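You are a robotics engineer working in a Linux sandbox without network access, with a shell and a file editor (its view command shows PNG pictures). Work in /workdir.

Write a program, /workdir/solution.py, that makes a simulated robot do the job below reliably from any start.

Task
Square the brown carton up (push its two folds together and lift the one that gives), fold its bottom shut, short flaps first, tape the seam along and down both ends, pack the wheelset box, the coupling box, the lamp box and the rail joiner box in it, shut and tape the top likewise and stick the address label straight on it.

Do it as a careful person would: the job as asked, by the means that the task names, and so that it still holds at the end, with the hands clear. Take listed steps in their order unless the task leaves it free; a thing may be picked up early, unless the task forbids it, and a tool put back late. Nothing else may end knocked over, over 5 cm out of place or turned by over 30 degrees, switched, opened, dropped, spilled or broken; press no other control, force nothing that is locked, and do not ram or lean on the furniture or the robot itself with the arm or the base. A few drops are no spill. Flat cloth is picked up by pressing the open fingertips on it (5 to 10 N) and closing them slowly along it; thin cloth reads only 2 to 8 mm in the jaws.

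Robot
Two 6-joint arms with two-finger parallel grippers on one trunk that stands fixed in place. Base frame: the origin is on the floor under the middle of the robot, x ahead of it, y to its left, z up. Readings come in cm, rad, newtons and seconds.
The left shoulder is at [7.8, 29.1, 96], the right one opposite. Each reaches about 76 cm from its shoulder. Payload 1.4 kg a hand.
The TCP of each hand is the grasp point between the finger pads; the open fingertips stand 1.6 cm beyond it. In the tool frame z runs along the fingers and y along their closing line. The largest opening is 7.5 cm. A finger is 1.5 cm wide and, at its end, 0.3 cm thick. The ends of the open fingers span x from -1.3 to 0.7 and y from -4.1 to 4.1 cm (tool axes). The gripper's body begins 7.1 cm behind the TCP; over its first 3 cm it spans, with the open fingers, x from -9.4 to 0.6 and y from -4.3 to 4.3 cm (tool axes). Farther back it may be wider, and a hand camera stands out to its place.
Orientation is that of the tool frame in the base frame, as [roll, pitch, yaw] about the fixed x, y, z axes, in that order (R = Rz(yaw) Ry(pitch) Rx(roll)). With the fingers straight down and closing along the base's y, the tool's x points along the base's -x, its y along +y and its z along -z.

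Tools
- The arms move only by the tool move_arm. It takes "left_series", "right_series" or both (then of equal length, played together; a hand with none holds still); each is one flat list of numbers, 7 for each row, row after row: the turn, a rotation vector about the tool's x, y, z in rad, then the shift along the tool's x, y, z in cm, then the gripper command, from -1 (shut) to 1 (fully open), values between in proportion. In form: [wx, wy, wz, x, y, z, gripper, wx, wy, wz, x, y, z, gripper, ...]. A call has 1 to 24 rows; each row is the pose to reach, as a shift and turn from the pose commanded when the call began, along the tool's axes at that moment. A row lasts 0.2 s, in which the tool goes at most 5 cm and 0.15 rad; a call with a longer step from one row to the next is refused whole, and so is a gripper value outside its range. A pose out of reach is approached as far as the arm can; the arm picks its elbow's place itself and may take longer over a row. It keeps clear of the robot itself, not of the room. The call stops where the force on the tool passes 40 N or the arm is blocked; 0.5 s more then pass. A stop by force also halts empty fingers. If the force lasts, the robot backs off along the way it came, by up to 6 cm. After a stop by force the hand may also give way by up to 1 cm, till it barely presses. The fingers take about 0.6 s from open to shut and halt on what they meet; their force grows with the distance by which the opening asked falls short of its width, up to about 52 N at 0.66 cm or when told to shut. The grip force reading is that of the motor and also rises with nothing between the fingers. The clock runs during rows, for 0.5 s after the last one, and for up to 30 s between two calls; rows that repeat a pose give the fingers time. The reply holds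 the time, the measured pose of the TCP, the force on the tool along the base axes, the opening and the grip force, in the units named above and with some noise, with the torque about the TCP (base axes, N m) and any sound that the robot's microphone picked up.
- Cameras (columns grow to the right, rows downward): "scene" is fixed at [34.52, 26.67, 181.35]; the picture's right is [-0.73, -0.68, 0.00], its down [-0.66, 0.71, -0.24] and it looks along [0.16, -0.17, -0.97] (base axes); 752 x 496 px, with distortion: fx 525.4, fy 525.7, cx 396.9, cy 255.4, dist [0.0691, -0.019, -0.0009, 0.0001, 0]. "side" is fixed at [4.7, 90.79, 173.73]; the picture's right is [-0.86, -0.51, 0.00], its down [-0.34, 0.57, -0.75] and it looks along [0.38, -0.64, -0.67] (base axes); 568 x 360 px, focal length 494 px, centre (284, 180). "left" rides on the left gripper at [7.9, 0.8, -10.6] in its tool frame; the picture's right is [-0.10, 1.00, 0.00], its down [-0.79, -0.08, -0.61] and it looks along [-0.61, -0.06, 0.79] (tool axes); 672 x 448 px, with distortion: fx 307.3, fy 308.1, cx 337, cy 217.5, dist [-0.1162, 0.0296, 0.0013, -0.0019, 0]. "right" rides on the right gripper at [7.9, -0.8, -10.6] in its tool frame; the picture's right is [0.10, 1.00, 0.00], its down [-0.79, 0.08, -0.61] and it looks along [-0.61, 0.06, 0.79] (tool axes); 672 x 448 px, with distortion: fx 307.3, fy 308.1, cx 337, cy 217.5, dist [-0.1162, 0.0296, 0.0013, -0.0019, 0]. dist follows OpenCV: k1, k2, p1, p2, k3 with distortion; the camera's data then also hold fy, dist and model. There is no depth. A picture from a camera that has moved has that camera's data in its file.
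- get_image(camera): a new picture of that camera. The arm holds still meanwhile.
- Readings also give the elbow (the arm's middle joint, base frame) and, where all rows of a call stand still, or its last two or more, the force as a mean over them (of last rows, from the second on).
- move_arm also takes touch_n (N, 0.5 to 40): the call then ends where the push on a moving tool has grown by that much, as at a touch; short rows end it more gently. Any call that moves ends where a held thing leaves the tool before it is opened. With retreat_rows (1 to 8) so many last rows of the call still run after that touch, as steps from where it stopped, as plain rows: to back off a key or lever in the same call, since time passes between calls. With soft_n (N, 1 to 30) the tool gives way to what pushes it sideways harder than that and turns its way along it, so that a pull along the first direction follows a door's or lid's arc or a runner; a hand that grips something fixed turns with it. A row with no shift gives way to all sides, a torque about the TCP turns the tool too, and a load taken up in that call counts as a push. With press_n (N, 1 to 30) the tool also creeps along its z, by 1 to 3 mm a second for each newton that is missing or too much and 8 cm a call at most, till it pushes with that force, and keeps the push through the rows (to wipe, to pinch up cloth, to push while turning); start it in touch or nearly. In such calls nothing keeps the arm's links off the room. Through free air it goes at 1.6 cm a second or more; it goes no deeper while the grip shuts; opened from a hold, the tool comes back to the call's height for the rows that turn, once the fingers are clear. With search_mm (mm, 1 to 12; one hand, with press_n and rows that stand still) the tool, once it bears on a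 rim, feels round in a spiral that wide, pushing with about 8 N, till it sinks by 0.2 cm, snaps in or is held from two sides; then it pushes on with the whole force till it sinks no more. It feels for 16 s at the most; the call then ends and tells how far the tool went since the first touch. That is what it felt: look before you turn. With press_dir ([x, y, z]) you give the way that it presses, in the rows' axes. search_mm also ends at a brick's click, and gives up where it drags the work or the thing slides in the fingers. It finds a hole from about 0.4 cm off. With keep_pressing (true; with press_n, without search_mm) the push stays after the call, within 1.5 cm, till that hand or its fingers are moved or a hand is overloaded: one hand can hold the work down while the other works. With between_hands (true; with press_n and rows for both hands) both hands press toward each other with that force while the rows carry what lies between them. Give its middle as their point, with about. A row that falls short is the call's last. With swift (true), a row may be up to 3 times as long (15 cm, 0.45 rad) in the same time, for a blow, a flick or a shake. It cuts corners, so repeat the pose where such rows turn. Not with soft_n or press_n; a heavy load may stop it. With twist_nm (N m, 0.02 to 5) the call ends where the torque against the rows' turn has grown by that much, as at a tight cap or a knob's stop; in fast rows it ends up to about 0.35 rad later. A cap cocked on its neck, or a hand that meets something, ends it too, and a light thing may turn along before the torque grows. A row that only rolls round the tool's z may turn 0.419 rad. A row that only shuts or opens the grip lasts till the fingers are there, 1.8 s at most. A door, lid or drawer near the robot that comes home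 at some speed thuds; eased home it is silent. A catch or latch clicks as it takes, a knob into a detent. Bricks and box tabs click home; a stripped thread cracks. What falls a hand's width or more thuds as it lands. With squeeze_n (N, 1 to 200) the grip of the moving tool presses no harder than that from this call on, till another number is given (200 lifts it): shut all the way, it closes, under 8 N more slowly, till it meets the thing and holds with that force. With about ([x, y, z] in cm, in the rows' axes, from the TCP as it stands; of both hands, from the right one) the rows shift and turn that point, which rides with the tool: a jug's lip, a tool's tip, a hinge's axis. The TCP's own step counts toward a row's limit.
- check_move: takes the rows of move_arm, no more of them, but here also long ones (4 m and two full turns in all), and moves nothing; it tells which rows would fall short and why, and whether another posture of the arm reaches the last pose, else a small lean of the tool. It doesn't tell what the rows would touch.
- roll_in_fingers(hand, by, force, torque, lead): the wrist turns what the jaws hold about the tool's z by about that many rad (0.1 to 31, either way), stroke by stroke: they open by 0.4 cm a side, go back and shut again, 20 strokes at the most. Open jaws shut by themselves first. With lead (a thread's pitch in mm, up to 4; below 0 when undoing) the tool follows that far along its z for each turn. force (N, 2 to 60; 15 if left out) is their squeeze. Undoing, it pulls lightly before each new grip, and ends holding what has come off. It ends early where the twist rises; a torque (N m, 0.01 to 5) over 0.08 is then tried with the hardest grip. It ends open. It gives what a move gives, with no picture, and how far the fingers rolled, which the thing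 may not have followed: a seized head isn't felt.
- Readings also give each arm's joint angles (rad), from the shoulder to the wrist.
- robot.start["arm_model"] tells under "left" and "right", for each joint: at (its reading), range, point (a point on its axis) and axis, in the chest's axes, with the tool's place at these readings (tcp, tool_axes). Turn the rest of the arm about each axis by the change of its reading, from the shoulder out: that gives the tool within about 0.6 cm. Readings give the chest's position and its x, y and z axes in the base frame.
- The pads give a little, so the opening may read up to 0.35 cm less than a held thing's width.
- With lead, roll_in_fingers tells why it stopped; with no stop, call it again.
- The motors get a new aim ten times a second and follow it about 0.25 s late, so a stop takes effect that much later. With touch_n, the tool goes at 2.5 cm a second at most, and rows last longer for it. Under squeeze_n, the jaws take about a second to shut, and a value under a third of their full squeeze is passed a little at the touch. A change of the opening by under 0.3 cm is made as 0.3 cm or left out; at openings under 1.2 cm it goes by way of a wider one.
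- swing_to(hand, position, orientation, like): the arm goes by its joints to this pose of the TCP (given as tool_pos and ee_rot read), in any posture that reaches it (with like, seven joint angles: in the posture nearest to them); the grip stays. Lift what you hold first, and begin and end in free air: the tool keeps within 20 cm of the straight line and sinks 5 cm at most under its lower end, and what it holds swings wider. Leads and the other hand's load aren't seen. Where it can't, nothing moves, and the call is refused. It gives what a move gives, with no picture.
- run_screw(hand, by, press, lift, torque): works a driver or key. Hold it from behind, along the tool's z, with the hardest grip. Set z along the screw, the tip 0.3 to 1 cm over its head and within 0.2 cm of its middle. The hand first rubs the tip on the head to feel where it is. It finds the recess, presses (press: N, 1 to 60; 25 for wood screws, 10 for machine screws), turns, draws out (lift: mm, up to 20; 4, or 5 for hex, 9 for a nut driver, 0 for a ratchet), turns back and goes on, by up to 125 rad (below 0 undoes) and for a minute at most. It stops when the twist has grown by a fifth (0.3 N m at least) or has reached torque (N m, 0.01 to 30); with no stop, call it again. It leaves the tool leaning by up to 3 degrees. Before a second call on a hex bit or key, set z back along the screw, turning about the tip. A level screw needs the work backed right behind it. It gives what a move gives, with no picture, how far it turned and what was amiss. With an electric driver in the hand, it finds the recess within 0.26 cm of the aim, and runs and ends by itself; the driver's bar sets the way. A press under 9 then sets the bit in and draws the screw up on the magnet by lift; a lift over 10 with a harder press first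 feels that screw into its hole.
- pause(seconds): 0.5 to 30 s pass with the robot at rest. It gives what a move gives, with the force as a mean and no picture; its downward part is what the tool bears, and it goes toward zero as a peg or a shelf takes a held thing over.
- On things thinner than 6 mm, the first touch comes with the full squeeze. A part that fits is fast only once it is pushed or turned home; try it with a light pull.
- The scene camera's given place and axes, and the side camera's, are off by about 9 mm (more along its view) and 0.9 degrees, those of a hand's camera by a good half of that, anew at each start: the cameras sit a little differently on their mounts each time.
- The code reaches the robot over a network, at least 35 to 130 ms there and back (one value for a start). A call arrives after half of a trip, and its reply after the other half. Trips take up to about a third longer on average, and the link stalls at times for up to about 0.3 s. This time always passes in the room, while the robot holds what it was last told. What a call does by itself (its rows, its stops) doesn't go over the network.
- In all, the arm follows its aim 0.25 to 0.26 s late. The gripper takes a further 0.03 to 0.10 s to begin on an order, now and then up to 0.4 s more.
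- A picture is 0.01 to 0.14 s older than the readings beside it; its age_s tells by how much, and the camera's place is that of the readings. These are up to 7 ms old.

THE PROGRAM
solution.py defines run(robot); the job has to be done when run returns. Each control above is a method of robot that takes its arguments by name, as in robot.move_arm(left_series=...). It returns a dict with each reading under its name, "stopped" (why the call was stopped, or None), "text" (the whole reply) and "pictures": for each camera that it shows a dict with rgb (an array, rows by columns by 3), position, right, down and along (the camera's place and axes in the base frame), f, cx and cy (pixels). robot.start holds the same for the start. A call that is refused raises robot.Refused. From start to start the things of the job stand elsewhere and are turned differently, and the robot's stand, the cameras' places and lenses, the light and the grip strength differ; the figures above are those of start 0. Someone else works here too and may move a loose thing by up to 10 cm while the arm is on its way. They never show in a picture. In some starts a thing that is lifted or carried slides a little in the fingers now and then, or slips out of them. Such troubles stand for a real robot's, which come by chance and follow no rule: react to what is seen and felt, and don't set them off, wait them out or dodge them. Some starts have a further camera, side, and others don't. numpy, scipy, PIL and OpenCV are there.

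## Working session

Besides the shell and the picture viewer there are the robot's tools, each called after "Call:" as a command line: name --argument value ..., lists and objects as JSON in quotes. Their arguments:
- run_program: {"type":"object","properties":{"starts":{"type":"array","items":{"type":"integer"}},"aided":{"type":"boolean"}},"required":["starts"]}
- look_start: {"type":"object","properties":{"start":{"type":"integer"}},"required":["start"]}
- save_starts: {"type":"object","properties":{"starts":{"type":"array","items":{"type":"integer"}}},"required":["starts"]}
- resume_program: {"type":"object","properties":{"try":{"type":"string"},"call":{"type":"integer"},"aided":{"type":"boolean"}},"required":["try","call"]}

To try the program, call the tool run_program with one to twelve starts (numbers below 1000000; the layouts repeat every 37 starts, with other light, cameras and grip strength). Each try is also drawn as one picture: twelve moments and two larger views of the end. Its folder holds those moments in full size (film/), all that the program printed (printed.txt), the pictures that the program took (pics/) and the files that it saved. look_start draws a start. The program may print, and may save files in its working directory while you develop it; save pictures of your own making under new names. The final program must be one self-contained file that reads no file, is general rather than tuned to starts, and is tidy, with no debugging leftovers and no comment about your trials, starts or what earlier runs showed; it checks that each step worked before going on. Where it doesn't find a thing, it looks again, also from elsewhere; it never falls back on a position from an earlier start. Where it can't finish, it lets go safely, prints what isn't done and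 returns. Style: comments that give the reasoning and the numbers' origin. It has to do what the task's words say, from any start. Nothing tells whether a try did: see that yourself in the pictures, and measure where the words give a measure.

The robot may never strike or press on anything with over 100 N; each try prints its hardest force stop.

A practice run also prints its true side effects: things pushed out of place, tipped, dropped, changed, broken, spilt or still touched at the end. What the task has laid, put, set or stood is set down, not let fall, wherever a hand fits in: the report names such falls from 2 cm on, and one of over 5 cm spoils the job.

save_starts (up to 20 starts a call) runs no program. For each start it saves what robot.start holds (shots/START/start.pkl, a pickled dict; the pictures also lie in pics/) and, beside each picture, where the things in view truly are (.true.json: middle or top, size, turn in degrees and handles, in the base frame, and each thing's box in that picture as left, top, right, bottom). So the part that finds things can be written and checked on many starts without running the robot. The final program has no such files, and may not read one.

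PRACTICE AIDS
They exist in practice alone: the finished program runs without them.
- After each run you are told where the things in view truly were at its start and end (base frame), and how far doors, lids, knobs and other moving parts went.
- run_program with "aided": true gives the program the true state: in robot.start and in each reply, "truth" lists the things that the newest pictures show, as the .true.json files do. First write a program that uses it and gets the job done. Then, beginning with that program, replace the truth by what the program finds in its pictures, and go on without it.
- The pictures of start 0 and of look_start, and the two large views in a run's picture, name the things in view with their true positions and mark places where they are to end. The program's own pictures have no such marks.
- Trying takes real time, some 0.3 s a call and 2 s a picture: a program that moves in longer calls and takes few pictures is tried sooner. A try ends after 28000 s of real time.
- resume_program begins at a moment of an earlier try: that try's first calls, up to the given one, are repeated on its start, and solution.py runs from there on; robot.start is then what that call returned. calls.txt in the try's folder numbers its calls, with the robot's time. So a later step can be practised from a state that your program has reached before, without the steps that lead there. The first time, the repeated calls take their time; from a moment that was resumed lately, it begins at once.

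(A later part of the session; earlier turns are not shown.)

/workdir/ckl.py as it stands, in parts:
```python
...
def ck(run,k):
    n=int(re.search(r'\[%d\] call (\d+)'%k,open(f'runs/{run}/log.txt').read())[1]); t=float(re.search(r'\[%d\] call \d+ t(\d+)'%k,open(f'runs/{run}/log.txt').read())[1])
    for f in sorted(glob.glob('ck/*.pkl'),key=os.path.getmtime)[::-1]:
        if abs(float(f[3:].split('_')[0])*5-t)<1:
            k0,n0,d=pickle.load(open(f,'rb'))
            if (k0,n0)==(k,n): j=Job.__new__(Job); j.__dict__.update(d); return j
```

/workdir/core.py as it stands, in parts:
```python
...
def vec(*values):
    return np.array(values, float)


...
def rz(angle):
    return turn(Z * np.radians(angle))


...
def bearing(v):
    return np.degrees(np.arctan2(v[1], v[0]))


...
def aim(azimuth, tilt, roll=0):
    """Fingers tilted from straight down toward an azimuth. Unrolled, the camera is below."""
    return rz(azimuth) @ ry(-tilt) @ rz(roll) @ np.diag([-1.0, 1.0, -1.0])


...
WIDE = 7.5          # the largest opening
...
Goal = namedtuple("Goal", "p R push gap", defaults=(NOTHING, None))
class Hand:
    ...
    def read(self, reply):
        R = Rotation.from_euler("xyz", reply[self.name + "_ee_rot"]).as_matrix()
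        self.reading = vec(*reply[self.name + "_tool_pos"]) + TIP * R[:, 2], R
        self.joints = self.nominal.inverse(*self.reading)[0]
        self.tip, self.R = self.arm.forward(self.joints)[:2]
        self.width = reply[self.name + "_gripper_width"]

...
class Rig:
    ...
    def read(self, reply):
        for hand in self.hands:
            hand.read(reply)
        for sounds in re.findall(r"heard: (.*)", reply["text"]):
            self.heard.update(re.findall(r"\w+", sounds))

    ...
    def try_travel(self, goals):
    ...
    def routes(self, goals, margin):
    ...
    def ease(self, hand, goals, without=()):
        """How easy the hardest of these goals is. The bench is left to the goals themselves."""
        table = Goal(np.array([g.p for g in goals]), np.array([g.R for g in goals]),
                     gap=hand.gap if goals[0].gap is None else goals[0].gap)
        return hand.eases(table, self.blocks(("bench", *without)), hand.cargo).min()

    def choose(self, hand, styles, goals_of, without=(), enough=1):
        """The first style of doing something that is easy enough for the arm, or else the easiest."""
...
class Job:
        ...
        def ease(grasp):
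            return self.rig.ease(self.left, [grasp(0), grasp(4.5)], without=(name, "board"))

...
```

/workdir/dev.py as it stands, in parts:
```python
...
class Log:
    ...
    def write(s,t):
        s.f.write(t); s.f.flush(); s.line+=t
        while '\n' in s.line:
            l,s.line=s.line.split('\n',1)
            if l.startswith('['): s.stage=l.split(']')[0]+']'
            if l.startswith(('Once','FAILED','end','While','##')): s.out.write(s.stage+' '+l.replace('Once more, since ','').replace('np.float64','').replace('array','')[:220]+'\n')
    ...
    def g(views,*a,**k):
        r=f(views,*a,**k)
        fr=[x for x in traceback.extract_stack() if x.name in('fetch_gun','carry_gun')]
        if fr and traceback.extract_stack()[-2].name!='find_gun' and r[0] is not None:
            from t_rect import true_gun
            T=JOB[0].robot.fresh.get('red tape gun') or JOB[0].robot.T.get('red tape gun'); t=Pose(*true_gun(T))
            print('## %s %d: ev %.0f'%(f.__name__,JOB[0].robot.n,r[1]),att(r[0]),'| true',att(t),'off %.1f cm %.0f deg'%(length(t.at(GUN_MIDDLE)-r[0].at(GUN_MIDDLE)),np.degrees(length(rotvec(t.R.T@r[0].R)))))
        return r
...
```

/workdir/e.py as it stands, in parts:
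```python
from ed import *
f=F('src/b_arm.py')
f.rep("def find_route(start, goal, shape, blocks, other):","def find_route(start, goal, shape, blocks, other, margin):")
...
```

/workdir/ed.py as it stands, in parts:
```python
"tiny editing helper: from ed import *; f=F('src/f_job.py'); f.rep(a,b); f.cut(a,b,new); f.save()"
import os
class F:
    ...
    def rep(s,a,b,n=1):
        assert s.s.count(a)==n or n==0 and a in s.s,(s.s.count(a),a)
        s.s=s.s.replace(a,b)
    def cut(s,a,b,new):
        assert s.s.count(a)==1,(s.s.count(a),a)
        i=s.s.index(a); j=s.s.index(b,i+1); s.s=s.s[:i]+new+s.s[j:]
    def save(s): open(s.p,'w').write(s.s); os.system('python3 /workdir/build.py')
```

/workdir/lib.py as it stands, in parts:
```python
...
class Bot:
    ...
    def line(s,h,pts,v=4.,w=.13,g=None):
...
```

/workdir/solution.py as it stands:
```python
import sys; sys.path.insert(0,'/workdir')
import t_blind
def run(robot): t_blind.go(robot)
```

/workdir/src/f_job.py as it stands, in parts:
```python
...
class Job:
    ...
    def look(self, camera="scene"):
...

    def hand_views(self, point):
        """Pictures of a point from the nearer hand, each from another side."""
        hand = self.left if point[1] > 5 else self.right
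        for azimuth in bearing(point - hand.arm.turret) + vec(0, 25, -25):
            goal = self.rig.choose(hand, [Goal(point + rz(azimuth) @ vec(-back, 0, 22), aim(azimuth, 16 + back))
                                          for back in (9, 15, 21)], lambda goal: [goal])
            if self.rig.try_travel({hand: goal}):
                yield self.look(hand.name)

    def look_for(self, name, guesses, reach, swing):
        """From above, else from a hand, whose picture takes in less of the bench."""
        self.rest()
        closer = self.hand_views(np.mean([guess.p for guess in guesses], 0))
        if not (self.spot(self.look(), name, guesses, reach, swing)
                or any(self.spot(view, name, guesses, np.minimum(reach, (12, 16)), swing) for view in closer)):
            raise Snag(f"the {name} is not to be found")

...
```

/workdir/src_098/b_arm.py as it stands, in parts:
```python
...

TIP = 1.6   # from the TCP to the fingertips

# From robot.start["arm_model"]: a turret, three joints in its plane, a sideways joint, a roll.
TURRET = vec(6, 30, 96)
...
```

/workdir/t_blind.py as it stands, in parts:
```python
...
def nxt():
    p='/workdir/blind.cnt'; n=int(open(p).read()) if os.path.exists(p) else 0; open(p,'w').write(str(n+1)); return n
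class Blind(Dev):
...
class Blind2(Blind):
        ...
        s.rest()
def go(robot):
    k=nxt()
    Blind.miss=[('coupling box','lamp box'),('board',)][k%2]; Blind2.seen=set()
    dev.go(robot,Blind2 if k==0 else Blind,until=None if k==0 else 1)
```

Call:
run_program --starts '[35,31]' --aided true

```text
start 35: the program ran to its end; ended at 934 s after 456 calls; force stops 0; side effects: none; picture: runs/100_start35/film.png
truly, at the start (base frame, cm): brown carton middle [43.0, 15.5, 80.2], turned -90.0 degrees; wheelset box middle [40.0, -17.7, 83.1], turned 0.0 degrees; brown carton inside top [39.0, 15.5, 87.6], turned -90.0 degrees; coupling box middle [39.9, -27.1, 82.6], turned 2.0 degrees; lamp box middle [50.3, -17.7, 82.8], turned -2.0 degrees; rail joiner box middle [50.0, -27.1, 82.7], turned -2.0 degrees; address label middle [62.0, -22.5, 88.9], turned -90.0 degrees; brown carton front bottom flap middle [34.7, 15.5, 80.2], turned to 0.0 degrees (shut 90.0, open 0.0); brown carton left bottom flap middle [35.1, 18.8, 80.8], turned to 0.0 degrees (shut 90.0, open 0.0); brown carton back bottom flap middle [34.7, 1.0, 81.1], turned to 0.0 degrees (shut 90.0, open 0.0); brown carton right bottom flap middle [35.1, -2.3, 80.4], turned to -0.0 degrees (shut 90.0, open 0.0); brown carton left wall middle [43.0, 18.8, 80.8], turned to 2.0 degrees (shut 90.0, open 0.0); brown carton back wall middle [43.0, 1.0, 81.1], turned to 178.0 degrees (shut 90.0, open 0.0); brown carton right wall middle [43.0, -2.3, 80.4], turned to 2.0 degrees (shut 90.0, open 0.0); brown carton left top flap middle [50.9, 18.8, 80.8], turned to 0.0 degrees (shut 90.0, open 0.0); brown carton front top flap middle [51.3, 15.5, 80.2], turned to 0.0 degrees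 (shut 90.0, open 0.0)
truly, at the end (base frame, cm): brown carton middle [51.6, 23.4, 84.7], turned -102.0 degrees; wheelset box middle [48.9, 28.6, 82.4], turned 81.0 degrees; brown carton inside top [44.4, 24.9, 80.8], turned -102.0 degrees; coupling box middle [39.9, -27.1, 82.6], turned 2.0 degrees; lamp box middle [50.3, -17.7, 82.8], turned -2.0 degrees; rail joiner box middle [50.0, -27.1, 82.7], turned -2.0 degrees; address label middle [62.0, -22.5, 88.9], turned -90.0 degrees; red tape gun middle [35.7, 59.4, 82.9], turned 103.0 degrees; brown carton left top flap middle [46.6, 35.4, 92.6], turned to -0.0 degrees (shut 90.0, open 0.0); brown carton back top flap middle [37.2, 26.5, 93.0], turned to 0.9 degrees (shut 90.0, open 0.0); brown carton left wall middle [46.6, 35.4, 84.7], turned to 89.9 degrees (shut 90.0, open 0.0); brown carton back wall middle [37.1, 26.5, 84.7], turned to 90.1 degrees (shut 90.0, open 0.0); brown carton left bottom flap middle [45.9, 31.8, 80.5], turned to 89.7 degrees (shut 90.0, open 0.0); brown carton back bottom flap middle [40.7, 25.7, 80.2], turned to 90.0 degrees (shut 90.0, open 0.0); brown carton front top flap middle [51.6, 23.4, 93.0], turned to 0.6 degrees (shut 90.0, open 0.0); brown carton front bottom flap middle [48.0, 24.2, 80.2], turned to 90.0 degrees (shut 90.0, open 0.0)
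truly, parts that move: brown carton front bottom flap turns from 90 (shut) to 0 (open) degrees: 0 at the start, -0.7 to 90.3 on the way, 90 at the end; brown carton left bottom flap turns from 90 (shut) to 0 (open) degrees: 0 at the start, -0.2 to 136.4 on the way, 89.7 at the end; brown carton back bottom flap turns from 90 (shut) to 0 (open) degrees: 0 at the start, -0.3 to 90.3 on the way, 90 at the end; brown carton right bottom flap turns from 90 (shut) to 0 (open) degrees: -0 at the start, -1.2 to 136 on the way, 89.7 at the end; brown carton left wall turns from 90 (shut) to 0 (open) degrees: 2 at the start, 2 to 135 on the way, 89.9 at the end; brown carton back wall turns from 90 (shut) to 0 (open) degrees: 178 at the start, 45 to 178 on the way, 90.1 at the end; brown carton right wall turns from 90 (shut) to 0 (open) degrees: 2 at the start, 2 to 135 on the way, 89.9 at the end; brown carton left top flap turns from 90 (shut) to 0 (open) degrees: 0 at the start, 0 to 0 on the way, -0 at the end
[0] ## hand right coupling box True (([10. ,  9.4]), -3)
[0] ## hand right lamp box True (([-0.2, -0.3]), -3)
[2] ## hv left 0.48 True [49.8 20.1 87.6] -7 s2 n0 f0 l0 r0 | ref [49.6 20.  87.6] -7 s0 n0 f0 l0 r0
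[3] ## hv left 0.82 True [44.9 13.6 91.8] -9 s0 n0 f0 l0 r0 | ref [44.6 13.8 91.8] -9 s0 n0 f0 l0 r0
[4] ## hv left 0.83 True [45.  13.5 91.8] -9 s0 n0 f0 l49 r-2 | ref [44.5 13.7 91.8] -7 s0 n0 f0 l49 r0
[5] ## hv left 0.83 True [45.5 13.6 91.8] -18 s-2 n0 f0 l81 r83 | ref [45.1 14.1 91.8] -22 s3 n0 f0 l81 r83
[6] a move was stopped: stopped in row 7 (left hand): the held thing left the tool; .
[6] ## hv left 0.51 True [45.3 12.6 91.8] -21 s3 n90 f90 l90 r90 | ref [44.9 13.  91.8] -19 s3 n90 f90 l90 r90
[6] ## find_gun 268: ev 107 [55.7 34.3 88.4] ypr [ 54  32 -90] | true [55.8 34.1 88.5] ypr [ 53  35 -90] off 0.2 cm 3 deg
[6] ## carry 271 grip [4.3 0.  1.5] [ 0.5  0.  -0.9] width 2.2
[6] ## find_gun 282: ev 112 [36.8 62.5 82.6] ypr [104  -4   1] | true [37.  61.8 82.4] ypr [102   0   0] off 0.7 cm 4 deg
[7] ## hv left 0.49 True [44.8 25.1 87.6] -15 s0 n0 f0 l0 r0 | ref [44.7 25.1 87.6] -14 s0 n0 f0 l0 r0
[8] ## hv left 0.77 True [44.6 25.  84.8] -12 s0 n0 f0 l0 r0 | ref [44.7 24.9 84.8] -12 s0 n0 f0 l0 r0
[9] the fingers missed the coupling box.
[9] ## hv left 0.76 True [44.7 24.9 84.8] -13 s0 n0 f0 l0 r0 | ref [44.8 24.7 84.8] -12 s0 n-2 f3 l-2 r0
[9] ## hand right coupling box False False
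[9] ## hand right coupling box False False
[9] ## hand right coupling box False False
[9] the coupling box is not to be found.
[9] ## hand right coupling box False False
[9] ## hand right coupling box False False
[9] ## hand right coupling box False False
[9] the coupling box is not to be found.
[9] ## hand right coupling box False False
[9] ## hand right coupling box False False
[9] ## hand right coupling box False False
[9] the coupling box is not to be found.
[9] ## hand right coupling box False False
[9] ## hand right coupling box False False
[9] ## hand right coupling box False False
[9] the coupling box is not to be found.
[9] ## hand right coupling box False False
[9] ## hand right coupling box False False
[9] ## hand right coupling box False False
[9] the coupling box is not to be found.
[9] ## hand right coupling box False False
[9] ## hand right coupling box False False
[9] ## hand right coupling box False False
[9] FAILED at call 448 Snag('the coupling box is not to be found') ['attempt:1394']
[9] end call 456 t 933.3 real 834 s

start 31: the program ran to its end; ended at 73 s after 39 calls; force stops 0; side effects: none; picture: runs/100_start31/film.png
truly, at the start (base frame, cm): brown carton middle [48.0, 20.5, 80.2], turned -90.0 degrees; wheelset box middle [45.0, -12.7, 83.1], turned 0.0 degrees; brown carton inside top [44.0, 20.5, 87.6], turned -90.0 degrees; coupling box middle [44.9, -22.1, 82.6], turned 2.0 degrees; lamp box middle [55.3, -12.7, 82.8], turned -2.0 degrees; rail joiner box middle [55.0, -22.1, 82.7], turned -2.0 degrees; address label middle [67.0, -17.5, 88.9], turned -90.0 degrees; spares board middle [56.0, -17.5, 80.7], turned -90.0 degrees; brown carton back bottom flap middle [39.7, 6.0, 81.1], turned to 0.0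 degrees (shut 90.0, open 0.0); brown carton right bottom flap middle [40.1, 2.7, 80.4], turned to -0.0 degrees (shut 90.0, open 0.0); brown carton front bottom flap middle [39.7, 20.5, 80.2], turned to 0.0 degrees (shut 90.0, open 0.0); brown carton left bottom flap middle [40.1, 23.8, 80.8], turned to 0.0 degrees (shut 90.0, open 0.0); brown carton back wall middle [48.0, 6.0, 81.1], turned to 178.0 degrees (shut 90.0, open 0.0); label feeder middle [69.6, -17.5, 85.1], turned -90.0 degrees; brown carton right wall middle [48.0, 2.7, 80.4], turned to 2.0 degrees (shut 90.0, open 0.0); brown carton left wall middle [48.0, 23.8, 80.8], turned to 2.0 degrees (shut 90.0, open 0.0)
truly, at the end (base frame, cm): brown carton middle [48.0, 20.5, 80.2], turned -90.0 degrees; wheelset box middle [45.0, -12.7, 83.1], turned 0.0 degrees; brown carton inside top [44.0, 20.5, 87.6], turned -90.0 degrees; coupling box middle [44.9, -22.1, 82.6], turned 2.0 degrees; lamp box middle [55.3, -12.7, 82.8], turned -2.0 degrees; rail joiner box middle [55.0, -22.1, 82.7], turned -2.0 degrees; address label middle [67.0, -17.5, 88.9], turned -90.0 degrees; red tape gun middle [50.9, 42.5, 82.9], turned 0.0 degrees; brown carton left bottom flap middle [40.1, 23.8, 80.8], turned to 0.0 degrees (shut 90.0, open 0.0); brown carton front bottom flap middle [39.7, 20.5, 80.2], turned to 0.0 degrees (shut 90.0, open 0.0); brown carton left wall middle [48.0, 23.8, 80.8], turned to 2.0 degrees (shut 90.0, open 0.0)
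truly, parts that move: brown carton back bottom flap turns from 90 (shut) to 0 (open) degrees: 0 at the start, 0 to 0 on the way, 0 at the end; brown carton right bottom flap turns from 90 (shut) to 0 (open) degrees: -0 at the start, -0 to -0 on the way, -0 at the end; brown carton front bottom flap turns from 90 (shut) to 0 (open) degrees: 0 at the start, 0 to 0 on the way, 0 at the end; brown carton left bottom flap turns from 90 (shut) to 0 (open) degrees: 0 at the start, 0 to 0 on the way, 0 at the end; brown carton back wall turns from 90 (shut) to 0 (open) degrees: 178 at the start, 178 to 178 on the way, 178 at the end; brown carton right wall turns from 90 (shut) to 0 (open) degrees: 2 at the start, 2 to 2 on the way, 2 at the end; brown carton left wall turns from 90 (shut) to 0 (open) degrees: 2 at the start, 2 to 2 on the way, 2 at the end; brown carton right top flap turns from 90 (shut) to 0 (open) degrees: -0 at the start, -0 to -0 on the way, -0 at the end
[0] ## hand right board True (([ 9.4, -0.1]), 0)
[0] end call 39 t 70.2 real 63 s
```

```bash
cd /workdir && ls runs/100_start31/pics/*right.png | tail -2; ls runs/100_start35/pics/*right.png | head -9; python3 - <<'E'
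import glob,cv2,numpy as np
a=sorted(glob.glob('runs/100_start31/pics/*right.png'))[-1]; b=sorted(glob.glob('runs/100_start35/pics/*right.png'))[5]
cv2.imwrite('v/hv.png',np.hstack([cv2.imread(a),cv2.imread(b)]))
E
```

```text
runs/100_start31/pics/033_right.png
runs/100_start31/pics/040_right.png
runs/100_start35/pics/000_right.png
runs/100_start35/pics/019_right.png
runs/100_start35/pics/024_right.png
runs/100_start35/pics/029_right.png
runs/100_start35/pics/033_right.png
runs/100_start35/pics/040_right.png
runs/100_start35/pics/045_right.png
runs/100_start35/pics/357_right.png
runs/100_start35/pics/396_right.png
```

View /workdir/v/hv.png

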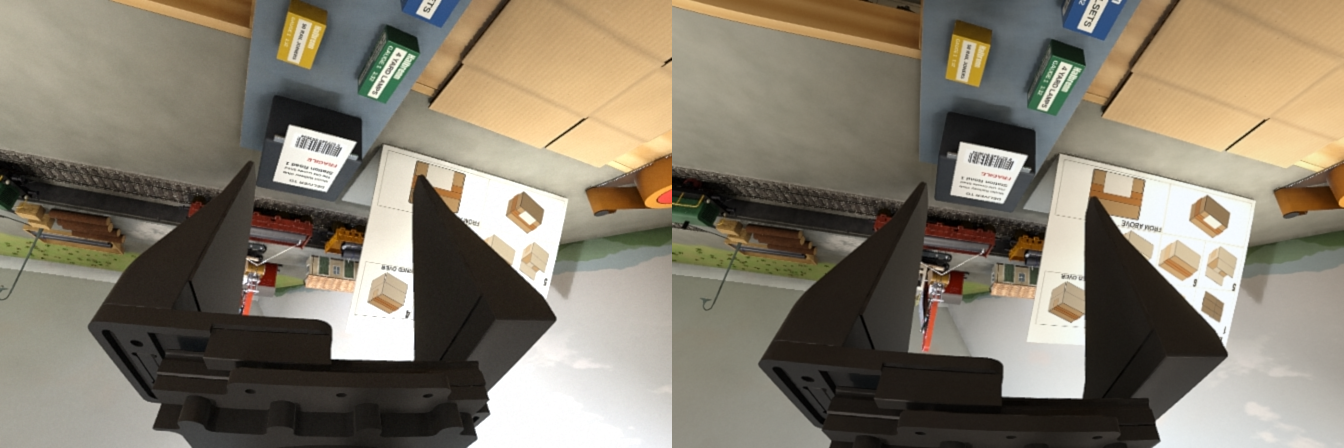

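```bash
cd /workdir && cat > t_hv.py <<'E'
from ckl import *
import core
from core import *
job=ck('098_start94',8)
job=job[-1] if isinstance(job,tuple) else job
rig=job['rig'] if isinstance(job,dict) else job.rig
opts=[(15,15),(21,22),(9,12),(15,25),(9,25),(3,25)]
for p in [(35,-27,81),(40,-27,81),(45,-15,81),(57,-18,81),(67,-25,89),(45,-25,89),(70,-10,81),(40,3,80),(48,20,80),(42,42,80),(45,14,92),(45,25,85),(50,20,88),(36,55,80)]:
    p=vec(*p); hand=rig.left if p[1]>5 else rig.right; out=[]
    for az in bearing(p-hand.arm.turret)+vec(0,25,-25):
        out.append(' '.join('%4.1f'%rig.ease(hand,[Goal(p+rz(az)@vec(-b,0,22),aim(az,t),gap=WIDE)]) for b,t in opts))
    print(p,' | '.join(out))
E
cat ckl.py; python3 t_hv.py
```

```text
"load the checkpoint of a try at a step"
import os,glob,re; from dev import *
def ck(run,k):
    n=int(re.search(r'\[%d\] call (\d+)'%k,open(f'runs/{run}/log.txt').read())[1]); t=float(re.search(r'\[%d\] call \d+ t(\d+)'%k,open(f'runs/{run}/log.txt').read())[1])
    for f in sorted(glob.glob('ck/*.pkl'),key=os.path.getmtime)[::-1]:
        if abs(float(f[3:].split('_')[0])*5-t)<1:
            k0,n0,d=pickle.load(open(f,'rb'))
            if (k0,n0)==(k,n): j=Job.__new__(Job); j.__dict__.update(d); return j
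[ 35. -27.  81.]  0.4 -0.3  0.8  1.0  1.0  1.0 |  0.2 -0.8  0.6  0.5  1.0  1.0 |  0.2 -0.8  0.6  0.5  1.0  1.0
[ 40. -27.  81.]  1.0  0.7  1.0  1.0  1.0  1.0 |  0.7  0.2  0.8  1.0  1.0  1.0 |  0.7  0.2  0.8  1.0  1.0  1.0
[ 45. -15.  81.]  1.0  1.0  0.8  1.0  1.0  1.0 |  1.0  1.0  0.5  1.0  1.0  1.0 |  1.0  1.0  0.5  1.0  1.0  1.0
[ 57. -18.  81.]  0.9  1.0 -2.0  1.0  1.0 -0.7 |  0.2  1.0 -2.1  1.0  1.0 -1.3 |  0.2  1.0 -2.1  1.0  1.0 -1.3
[ 67. -25.  89.] -4.6 -2.2 -7.8 -2.5 -4.9 -7.5 | -5.5 -2.4 -8.3 -3.7 -5.8 -8.0 | -5.5 -2.4 -8.3 -3.7 -5.8 -8.0
[ 45. -25.  89.] -1.1 -0.6 -1.9  0.3  0.4  0.1 | -1.6 -1.3 -2.3 -0.5 -0.2 -0.5 | -1.6 -1.3 -2.3 -0.5 -0.2 -0.5
[ 70. -10.  81.] -4.3  0.1 -7.9 -1.9 -4.8 -7.7 | -5.3 -1.7 -8.4 -3.3 -5.7 -8.3 | -5.3 -1.7 -8.4 -3.3 -5.7 -8.3
[40.  3. 80.]  1.0  1.0  0.5  1.0  1.0  1.0 |  1.0  1.0  0.1  1.0  1.0  1.0 |  1.0  1.0  0.1  1.0  1.0  1.0
[48. 20. 80.]  1.0  1.0  0.9  1.0  1.0  1.0 |  1.0  1.0  0.5  1.0  1.0  1.0 |  1.0  1.0  0.5  1.0  1.0  1.0
[42. 42. 80.]  1.0  1.0  1.0  1.0  1.0  1.0 |  1.0  1.0  0.9  1.0  1.0  1.0 |  1.0  1.0  0.9  1.0  1.0  1.0
[45. 14. 92.] -2.5 -1.3 -4.1 -0.7 -1.0 -2.4 | -3.4 -2.3 -4.2 -1.7 -2.1 -2.7 | -3.4 -2.3 -4.2 -1.7 -2.1 -2.7
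[45. 25. 85.]  0.1  0.4 -0.5  1.0  1.0  1.0 | -0.3 -0.2 -0.8  0.7  1.0  1.0 | -0.3 -0.2 -0.8  0.7  1.0  1.0
[50. 20. 88.] -1.0  0.1 -3.5  0.7  0.4 -1.5 | -1.7 -0.7 -3.6 -0.2 -0.4 -2.0 | -1.7 -0.7 -3.6 -0.2 -0.4 -2.0
[36. 55. 80.]  1.0  1.0  1.0  1.0  1.0  1.0 |  1.0  1.0  0.9  1.0  1.0  1.0 |  1.0  1.0  0.9  1.0  1.0  1.0
```

```bash
cd /workdir && python3 - <<'E'
from ed import *
f=F('src/f_job.py')
f.cut('    def hand_views(self, point):','    def look_for(','''    def hand_views(self, point):
        """Pictures of a point from the nearer empty hand, each from another side."""
        hand = max(self.rig.hands, key=lambda hand: (not hand.holds, hand.side * (point[1] - 5)))

        def facing(azimuth, distance, tilt):
            # The camera's free view, between its rim and the fingertips, is some 22 degrees off the fingers' line.
            R = aim(azimuth, tilt)
            return Goal(point - distance * aim(azimuth, tilt + 22)[:, 2] - R @ HAND_CAMERA, R, gap=WIDE)

        for azimuth in bearing(point - hand.arm.turret) + vec(0, 25, -25):
            goals = [facing(azimuth, distance, tilt) for tilt in (15, 22, 30, 38, 46) for distance in (40, 33)]
            if self.rig.try_travel({hand: self.rig.choose(hand, goals, lambda goal: [goal], enough=0.6)}):
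                yield self.look(hand.name)

''')
f.save()
f=F('src/b_arm.py')
f.rep('''TIP = 1.6   # from the TCP to the fingertips
''','''TIP = 1.6   # from the TCP to the fingertips
HAND_CAMERA = vec(7.9, 0, -10.6 - TIP)
''')
f.save()
E
cat > t_hv.py <<'E'
from ckl import *
job=ck('098_start94',8); rig=job.rig
job.look=lambda c:c
def tt(goals):
    (h,g),=goals.items(); out.append('%s %s t%.0f e%.1f %s'%(h.name[0],g.p.round(),np.degrees(np.arccos(-g.R[2,2])),rig.ease(h,[g]),bool(rig.routes(goals,1.2)))); return True
rig.try_travel=tt
for p in [(35,-27,81),(40,-27,81),(45,-15,81),(57,-18,81),(57,-25,89),(45,-25,89),(70,-10,81),(40,3,80),(48,20,80),(42,42,80),(45,14,92),(45,25,85),(50,20,88),(36,55,80)]:
    out=[]; list(job.hand_views(vec(*p))); print(p,' | '.join(out))
E
python3 t_hv.py
python3 - <<'E'
s=open('/workdir/t_blind.py').read()
s=s[:s.index('def go')]+'''def go(robot):
    k=nxt()
    Blind.miss=[('coupling box','lamp box','label'),('board',),('wheelset box','rail joiner box','gun','flat carton')][k%3]; Blind2.seen=set()
    dev.go(robot,Blind2 if k==2 else Blind,until=4 if k==2 else 1)
'''
open('/workdir/t_blind.py','w').write(s)
E
rm -f blind.cnt
```

```text
(35, -27, 81) r [ 26. -28.  98.] t15 e1.0 True | r [ 27. -32.  98.] t15 e1.0 True | r [ 26. -24.  98.] t15 e1.0 True
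(40, -27, 81) r [ 27. -28. 103.] t15 e1.0 True | r [ 29. -34. 103.] t15 e0.8 True | r [ 28. -22. 103.] t15 e0.8 True
(45, -15, 81) r [ 33. -20. 103.] t15 e1.0 True | r [ 36. -25. 103.] t15 e1.0 True | r [ 32. -14. 103.] t15 e1.0 True
(57, -18, 81) r [ 48. -20.  98.] t15 e1.0 True | r [ 50. -24.  98.] t15 e0.9 True | r [ 48. -16.  98.] t15 e0.9 True
(57, -25, 89) r [ 46. -26. 104.] t22 e1.0 True | r [ 48. -31. 104.] t22 e0.7 True | r [ 47. -21. 104.] t22 e0.7 True
(45, -25, 89) r [ 36. -26. 106.] t15 e0.6 True | r [ 36. -31. 104.] t22 e1.0 True | r [ 34. -22. 104.] t22 e1.0 True
(70, -10, 81) r [ 52. -16.  99.] t30 e1.0 True | r [ 55. -24.  96.] t38 e1.0 True | r [49. -7. 96.] t38 e1.0 True
(40, 3, 80) r [ 30.  -6. 102.] t15 e1.0 True | r [ 35.  -9. 102.] t15 e1.0 True | r [ 27.  -1. 102.] t15 e1.0 True
(48, 20, 80) l [ 35.  23. 102.] t15 e1.0 True | l [ 35.  17. 102.] t15 e1.0 True | l [ 38.  28. 102.] t15 e1.0 True
(42, 42, 80) l [ 29.  38. 102.] t15 e1.0 True | l [ 32.  33. 102.] t15 e1.0 True | l [ 29.  44. 102.] t15 e1.0 True
(45, 14, 92) l [ 35.  18. 107.] t22 e1.0 True | l [ 32.  13. 106.] t30 e1.0 True | l [ 36.  24. 106.] t30 e1.0 True
(45, 25, 85) l [ 36.  26. 102.] t15 e1.0 True | l [ 36.  22. 102.] t15 e1.0 True | l [ 37.  30. 102.] t15 e1.0 True
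(50, 20, 88) l [ 34.  23. 108.] t22 e0.7 True | l [ 39.  18. 103.] t22 e1.0 True | l [ 41.  27. 103.] t22 e1.0 True
(36, 55, 80) l [ 26.  47. 102.] t15 e1.0 True | l [ 30.  43. 102.] t15 e1.0 True | l [ 23.  52. 102.] t15 e1.0 True
```

Call:
run_program --starts '[35,31,32]' --aided true

```text
start 35: the program ran to its end; ended at 75 s after 41 calls; force stops 0; side effects: none; picture: runs/101_start35/film.png
truly, at the start (base frame, cm): brown carton middle [43.0, 15.5, 80.2], turned -90.0 degrees; wheelset box middle [40.0, -17.7, 83.1], turned 0.0 degrees; brown carton inside top [39.0, 15.5, 87.6], turned -90.0 degrees; coupling box middle [39.9, -27.1, 82.6], turned 2.0 degrees; lamp box middle [50.3, -17.7, 82.8], turned -2.0 degrees; rail joiner box middle [50.0, -27.1, 82.7], turned -2.0 degrees; address label middle [62.0, -22.5, 88.9], turned -90.0 degrees; brown carton front bottom flap middle [34.7, 15.5, 80.2], turned to 0.0 degrees (shut 90.0, open 0.0); brown carton left bottom flap middle [35.1, 18.8, 80.8], turned to 0.0 degrees (shut 90.0, open 0.0); brown carton back bottom flap middle [34.7, 1.0, 81.1], turned to 0.0 degrees (shut 90.0, open 0.0); brown carton right bottom flap middle [35.1, -2.3, 80.4], turned to -0.0 degrees (shut 90.0, open 0.0); brown carton left wall middle [43.0, 18.8, 80.8], turned to 2.0 degrees (shut 90.0, open 0.0); brown carton back wall middle [43.0, 1.0, 81.1], turned to 178.0 degrees (shut 90.0, open 0.0); brown carton right wall middle [43.0, -2.3, 80.4], turned to 2.0 degrees (shut 90.0, open 0.0); brown carton left top flap middle [50.9, 18.8, 80.8], turned to 0.0 degrees (shut 90.0, open 0.0); brown carton front top flap middle [51.3, 15.5, 80.2], turned to 0.0 degrees (shut 90.0, open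 0.0)
truly, at the end (base frame, cm): brown carton middle [43.0, 15.5, 80.2], turned -90.0 degrees; wheelset box middle [40.0, -17.7, 83.1], turned 0.0 degrees; brown carton inside top [39.0, 15.5, 87.6], turned -90.0 degrees; coupling box middle [39.9, -27.1, 82.6], turned 2.0 degrees; lamp box middle [50.3, -17.7, 82.8], turned -2.0 degrees; rail joiner box middle [50.0, -27.1, 82.7], turned -2.0 degrees; address label middle [62.0, -22.5, 88.9], turned -90.0 degrees; spares board middle [51.0, -22.5, 80.7], turned -90.0 degrees; red tape gun middle [46.0, 37.5, 82.9], turned 0.0 degrees; brown carton right bottom flap middle [35.1, -2.3, 80.4], turned to -0.0 degrees (shut 90.0, open 0.0); brown carton right wall middle [43.0, -2.3, 80.4], turned to 2.0 degrees (shut 90.0, open 0.0); label feeder middle [64.6, -22.5, 85.1], turned -90.0 degrees; brown carton back bottom flap middle [34.7, 1.0, 81.1], turned to 0.0 degrees (shut 90.0, open 0.0); brown carton back wall middle [43.0, 1.0, 81.1], turned to 178.0 degrees (shut 90.0, open 0.0); brown carton right top flap middle [50.9, -2.3, 80.4], turned to -0.0 degrees (shut 90.0, open 0.0); brown carton back top flap middle [51.3, 1.0, 81.1], turned to 0.0 degrees (shut 90.0, open 0.0)
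truly, parts that move: brown carton front bottom flap turns from 90 (shut) to 0 (open) degrees: 0 at the start, 0 to 0 on the way, 0 at the end; brown carton left bottom flap turns from 90 (shut) to 0 (open) degrees: 0 at the start, 0 to 0 on the way, 0 at the end; brown carton back bottom flap turns from 90 (shut) to 0 (open) degrees: 0 at the start, 0 to 0 on the way, 0 at the end; brown carton right bottom flap turns from 90 (shut) to 0 (open) degrees: -0 at the start, -0 to -0 on the way, -0 at the end; brown carton left wall turns from 90 (shut) to 0 (open) degrees: 2 at the start, 2 to 2 on the way, 2 at the end; brown carton back wall turns from 90 (shut) to 0 (open) degrees: 178 at the start, 178 to 178 on the way, 178 at the end; brown carton right wall turns from 90 (shut) to 0 (open) degrees: 2 at the start, 2 to 2 on the way, 2 at the end; brown carton left top flap turns from 90 (shut) to 0 (open) degrees: 0 at the start, 0 to 0 on the way, 0 at the end
[0] ## hand right label True (([-0.7, -0.4]), -1)
[0] ## hand right coupling box True (([-0.3, -0. ]), -1)
[0] ## hand right lamp box True (([-0.3, -0.3]), -2)
[0] end call 41 t 75.3 real 71 s

start 31: the program ran to its end; ended at 340 s after 151 calls; force stops 0; side effects: none; picture: runs/101_start31/film.png
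truly, at the start (base frame, cm): brown carton middle [48.0, 20.5, 80.2], turned -90.0 degrees; wheelset box middle [45.0, -12.7, 83.1], turned 0.0 degrees; brown carton inside top [44.0, 20.5, 87.6], turned -90.0 degrees; coupling box middle [44.9, -22.1, 82.6], turned 2.0 degrees; lamp box middle [55.3, -12.7, 82.8], turned -2.0 degrees; rail joiner box middle [55.0, -22.1, 82.7], turned -2.0 degrees; address label middle [67.0, -17.5, 88.9], turned -90.0 degrees; spares board middle [56.0, -17.5, 80.7], turned -90.0 degrees; brown carton back bottom flap middle [39.7, 6.0, 81.1], turned to 0.0 degrees (shut 90.0, open 0.0); brown carton right bottom flap middle [40.1, 2.7, 80.4], turned to -0.0 degrees (shut 90.0, open 0.0); brown carton front bottom flap middle [39.7, 20.5, 80.2], turned to 0.0 degrees (shut 90.0, open 0.0); brown carton left bottom flap middle [40.1, 23.8, 80.8], turned to 0.0 degrees (shut 90.0, open 0.0); brown carton back wall middle [48.0, 6.0, 81.1], turned to 178.0 degrees (shut 90.0, open 0.0); label feeder middle [69.6, -17.5, 85.1], turned -90.0 degrees; brown carton right wall middle [48.0, 2.7, 80.4], turned to 2.0 degrees (shut 90.0, open 0.0); brown carton left wall middle [48.0, 23.8, 80.8], turned to 2.0 degrees (shut 90.0, open 0.0)
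truly, at the end (base frame, cm): brown carton middle [36.4, 14.9, 91.9], turned -95.0 degrees; wheelset box middle [44.9, -12.8, 83.1], turned 0.0 degrees; brown carton inside top [43.8, 14.2, 95.9], turned -95.0 degrees; coupling box middle [44.9, -22.1, 82.6], turned 2.0 degrees; lamp box middle [55.3, -12.7, 82.8], turned -2.0 degrees; rail joiner box middle [55.0, -22.1, 82.7], turned -2.0 degrees; address label middle [67.0, -17.5, 88.9], turned -90.0 degrees; red tape gun middle [40.3, 59.7, 82.9], turned 101.0 degrees; brown carton left bottom flap middle [44.8, 24.7, 99.8], turned to 0.2 degrees (shut 90.0, open 0.0); brown carton left wall middle [44.8, 24.7, 91.9], turned to 88.8 degrees (shut 90.0, open 0.0); brown carton left top flap middle [44.8, 24.7, 84.0], turned to 0.0 degrees (shut 90.0, open 0.0); brown carton front bottom flap middle [36.5, 14.9, 100.2], turned to 0.2 degrees (shut 90.0, open 0.0); brown carton front top flap middle [36.5, 14.9, 83.6], turned to 1.4 degrees (shut 90.0, open 0.0)
truly, parts that move: brown carton back bottom flap turns from 90 (shut) to 0 (open) degrees: 0 at the start, 0 to 0.3 on the way, 0.3 at the end; brown carton right bottom flap turns from 90 (shut) to 0 (open) degrees: -0 at the start, -1.1 to 0.1 on the way, -0.2 at the end; brown carton front bottom flap turns from 90 (shut) to 0 (open) degrees: 0 at the start, 0 to 0.2 on the way, 0.2 at the end; brown carton left bottom flap turns from 90 (shut) to 0 (open) degrees: 0 at the start, -0.6 to 1 on the way, 0.2 at the end; brown carton back wall turns from 90 (shut) to 0 (open) degrees: 178 at the start, 45 to 178 on the way, 91.2 at the end; brown carton right wall turns from 90 (shut) to 0 (open) degrees: 2 at the start, 2 to 135 on the way, 88.8 at the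 end; brown carton left wall turns from 90 (shut) to 0 (open) degrees: 2 at the start, 2 to 135 on the way, 88.8 at the end; brown carton right top flap turns from 90 (shut) to 0 (open) degrees: -0 at the start, -0 to -0 on the way, 0 at the end
[0] ## hand right wheelset box True (([-0.2, -0.4]), 2)
[0] ## hand right rail joiner box True (([-0.2, -0.5]), -2)
[0] ## hand left flat carton True (([-0.8, -0.5]), 1)
[0] ## hand left gun True (([-0.7, -0.5]), 2)
[2] ## hand left flat carton True (([-0.8, -0.1]), 1)
[2] ## hand left flat carton True (([-0.8, -0.3]), -2)
[2] ## hand left flat carton True (([-0.8, -0.6]), 3)
[2] ## hand left flat carton True (([-0.8,  0. ]), -5)
[2] ## hv left 0.40 True [52.4 21.7 87.6] -6 s-2 n0 f0 l0 r0 | ref [52.9 21.9 87.6] -7 s0 n0 f0 l0 r0
[3] ## hv left 0.66 True [43.5 13.7 91.8] -4 s0 n0 f0 l0 r0 | ref [44.2 14.2 91.8] -5 s0 n0 f0 l0 r0
[3] end call 151 t 340.0 real 283 s

start 32: the program ran to its end; ended at 64 s after 39 calls; force stops 0; side effects: none; picture: runs/101_start32/film.png
truly, at the start (base frame, cm): brown carton middle [43.0, 15.5, 80.2], turned -90.0 degrees; wheelset box middle [40.0, -17.7, 83.1], turned 0.0 degrees; brown carton inside top [39.0, 15.5, 87.6], turned -90.0 degrees; coupling box middle [39.9, -27.1, 82.6], turned 2.0 degrees; lamp box middle [50.3, -17.7, 82.8], turned -2.0 degrees; rail joiner box middle [50.0, -27.1, 82.7], turned -2.0 degrees; address label middle [62.0, -22.5, 88.9], turned -90.0 degrees; brown carton left bottom flap middle [35.1, 18.8, 80.8], turned to 0.0 degrees (shut 90.0, open 0.0); brown carton front bottom flap middle [34.7, 15.5, 80.2], turned to 0.0 degrees (shut 90.0, open 0.0); brown carton left wall middle [43.0, 18.8, 80.8], turned to 2.0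 degrees (shut 90.0, open 0.0); red tape gun middle [46.0, 37.5, 82.9], turned 0.0 degrees; brown carton left top flap middle [50.9, 18.8, 80.8], turned to 0.0 degrees (shut 90.0, open 0.0); brown carton front top flap middle [51.3, 15.5, 80.2], turned to 0.0 degrees (shut 90.0, open 0.0); brown carton back bottom flap middle [34.7, 1.0, 81.1], turned to 0.0 degrees (shut 90.0, open 0.0); brown carton back wall middle [43.0, 1.0, 81.1], turned to 178.0 degrees (shut 90.0, open 0.0); brown carton right bottom flap middle [35.1, -2.3, 80.4], turned to -0.0 degrees (shut 90.0, open 0.0)
truly, at the end (base frame, cm): brown carton middle [43.0, 15.5, 80.2], turned -90.0 degrees; wheelset box middle [40.0, -17.7, 83.1], turned 0.0 degrees; brown carton inside top [39.0, 15.5, 87.6], turned -90.0 degrees; coupling box middle [39.9, -27.1, 82.6], turned 2.0 degrees; lamp box middle [50.3, -17.7, 82.8], turned -2.0 degrees; rail joiner box middle [50.0, -27.1, 82.7], turned -2.0 degrees; address label middle [62.0, -22.5, 88.9], turned -90.0 degrees; red tape gun middle [46.0, 37.5, 82.9], turned 0.0 degrees; brown carton left bottom flap middle [35.1, 18.8, 80.8], turned to 0.0 degrees (shut 90.0, open 0.0); brown carton left wall middle [43.0, 18.8, 80.8], turned to 2.0 degrees (shut 90.0, open 0.0); spares board middle [51.0, -22.5, 80.7], turned -90.0 degrees; brown carton front bottom flap middle [34.7, 15.5, 80.2], turned to 0.0 degrees (shut 90.0, open 0.0)
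truly, parts that move: brown carton left bottom flap turns from 90 (shut) to 0 (open) degrees: 0 at the start, 0 to 0 on the way, 0 at the end; brown carton front bottom flap turns from 90 (shut) to 0 (open) degrees: 0 at the start, 0 to 0 on the way, 0 at the end; brown carton left wall turns from 90 (shut) to 0 (open) degrees: 2 at the start, 2 to 2 on the way, 2 at the end; brown carton left top flap turns from 90 (shut) to 0 (open) degrees: 0 at the start, 0 to 0 on the way, 0 at the end; brown carton front top flap turns from 90 (shut) to 0 (open) degrees: 0 at the start, 0 to 0 on the way, 0 at the end; brown carton back bottom flap turns from 90 (shut) to 0 (open) degrees: 0 at the start, 0 to 0 on the way, 0 at the end; brown carton back wall turns from 90 (shut) to 0 (open) degrees: 178 at the start, 178 to 178 on the way, 178 at the end; brown carton right bottom flap turns from 90 (shut) to 0 (open) degrees: -0 at the start, -0 to -0 on the way, -0 at the end
[0] ## hand right board True (([-1.,  0.]), 0)
[0] end call 39 t 63.0 real 65 s
```

```bash
cd /workdir && cp core.py solution.py && cp -r src src_102 && python3 -m pyflakes solution.py 2>&1 | head; grep -n "open(\|import os\|truth\|pickle" solution.py; df -h /workdir | tail -1
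```

```text
python3.13: No module named pyflakes
/dev/vda        252G   11G   71G  14% /
```

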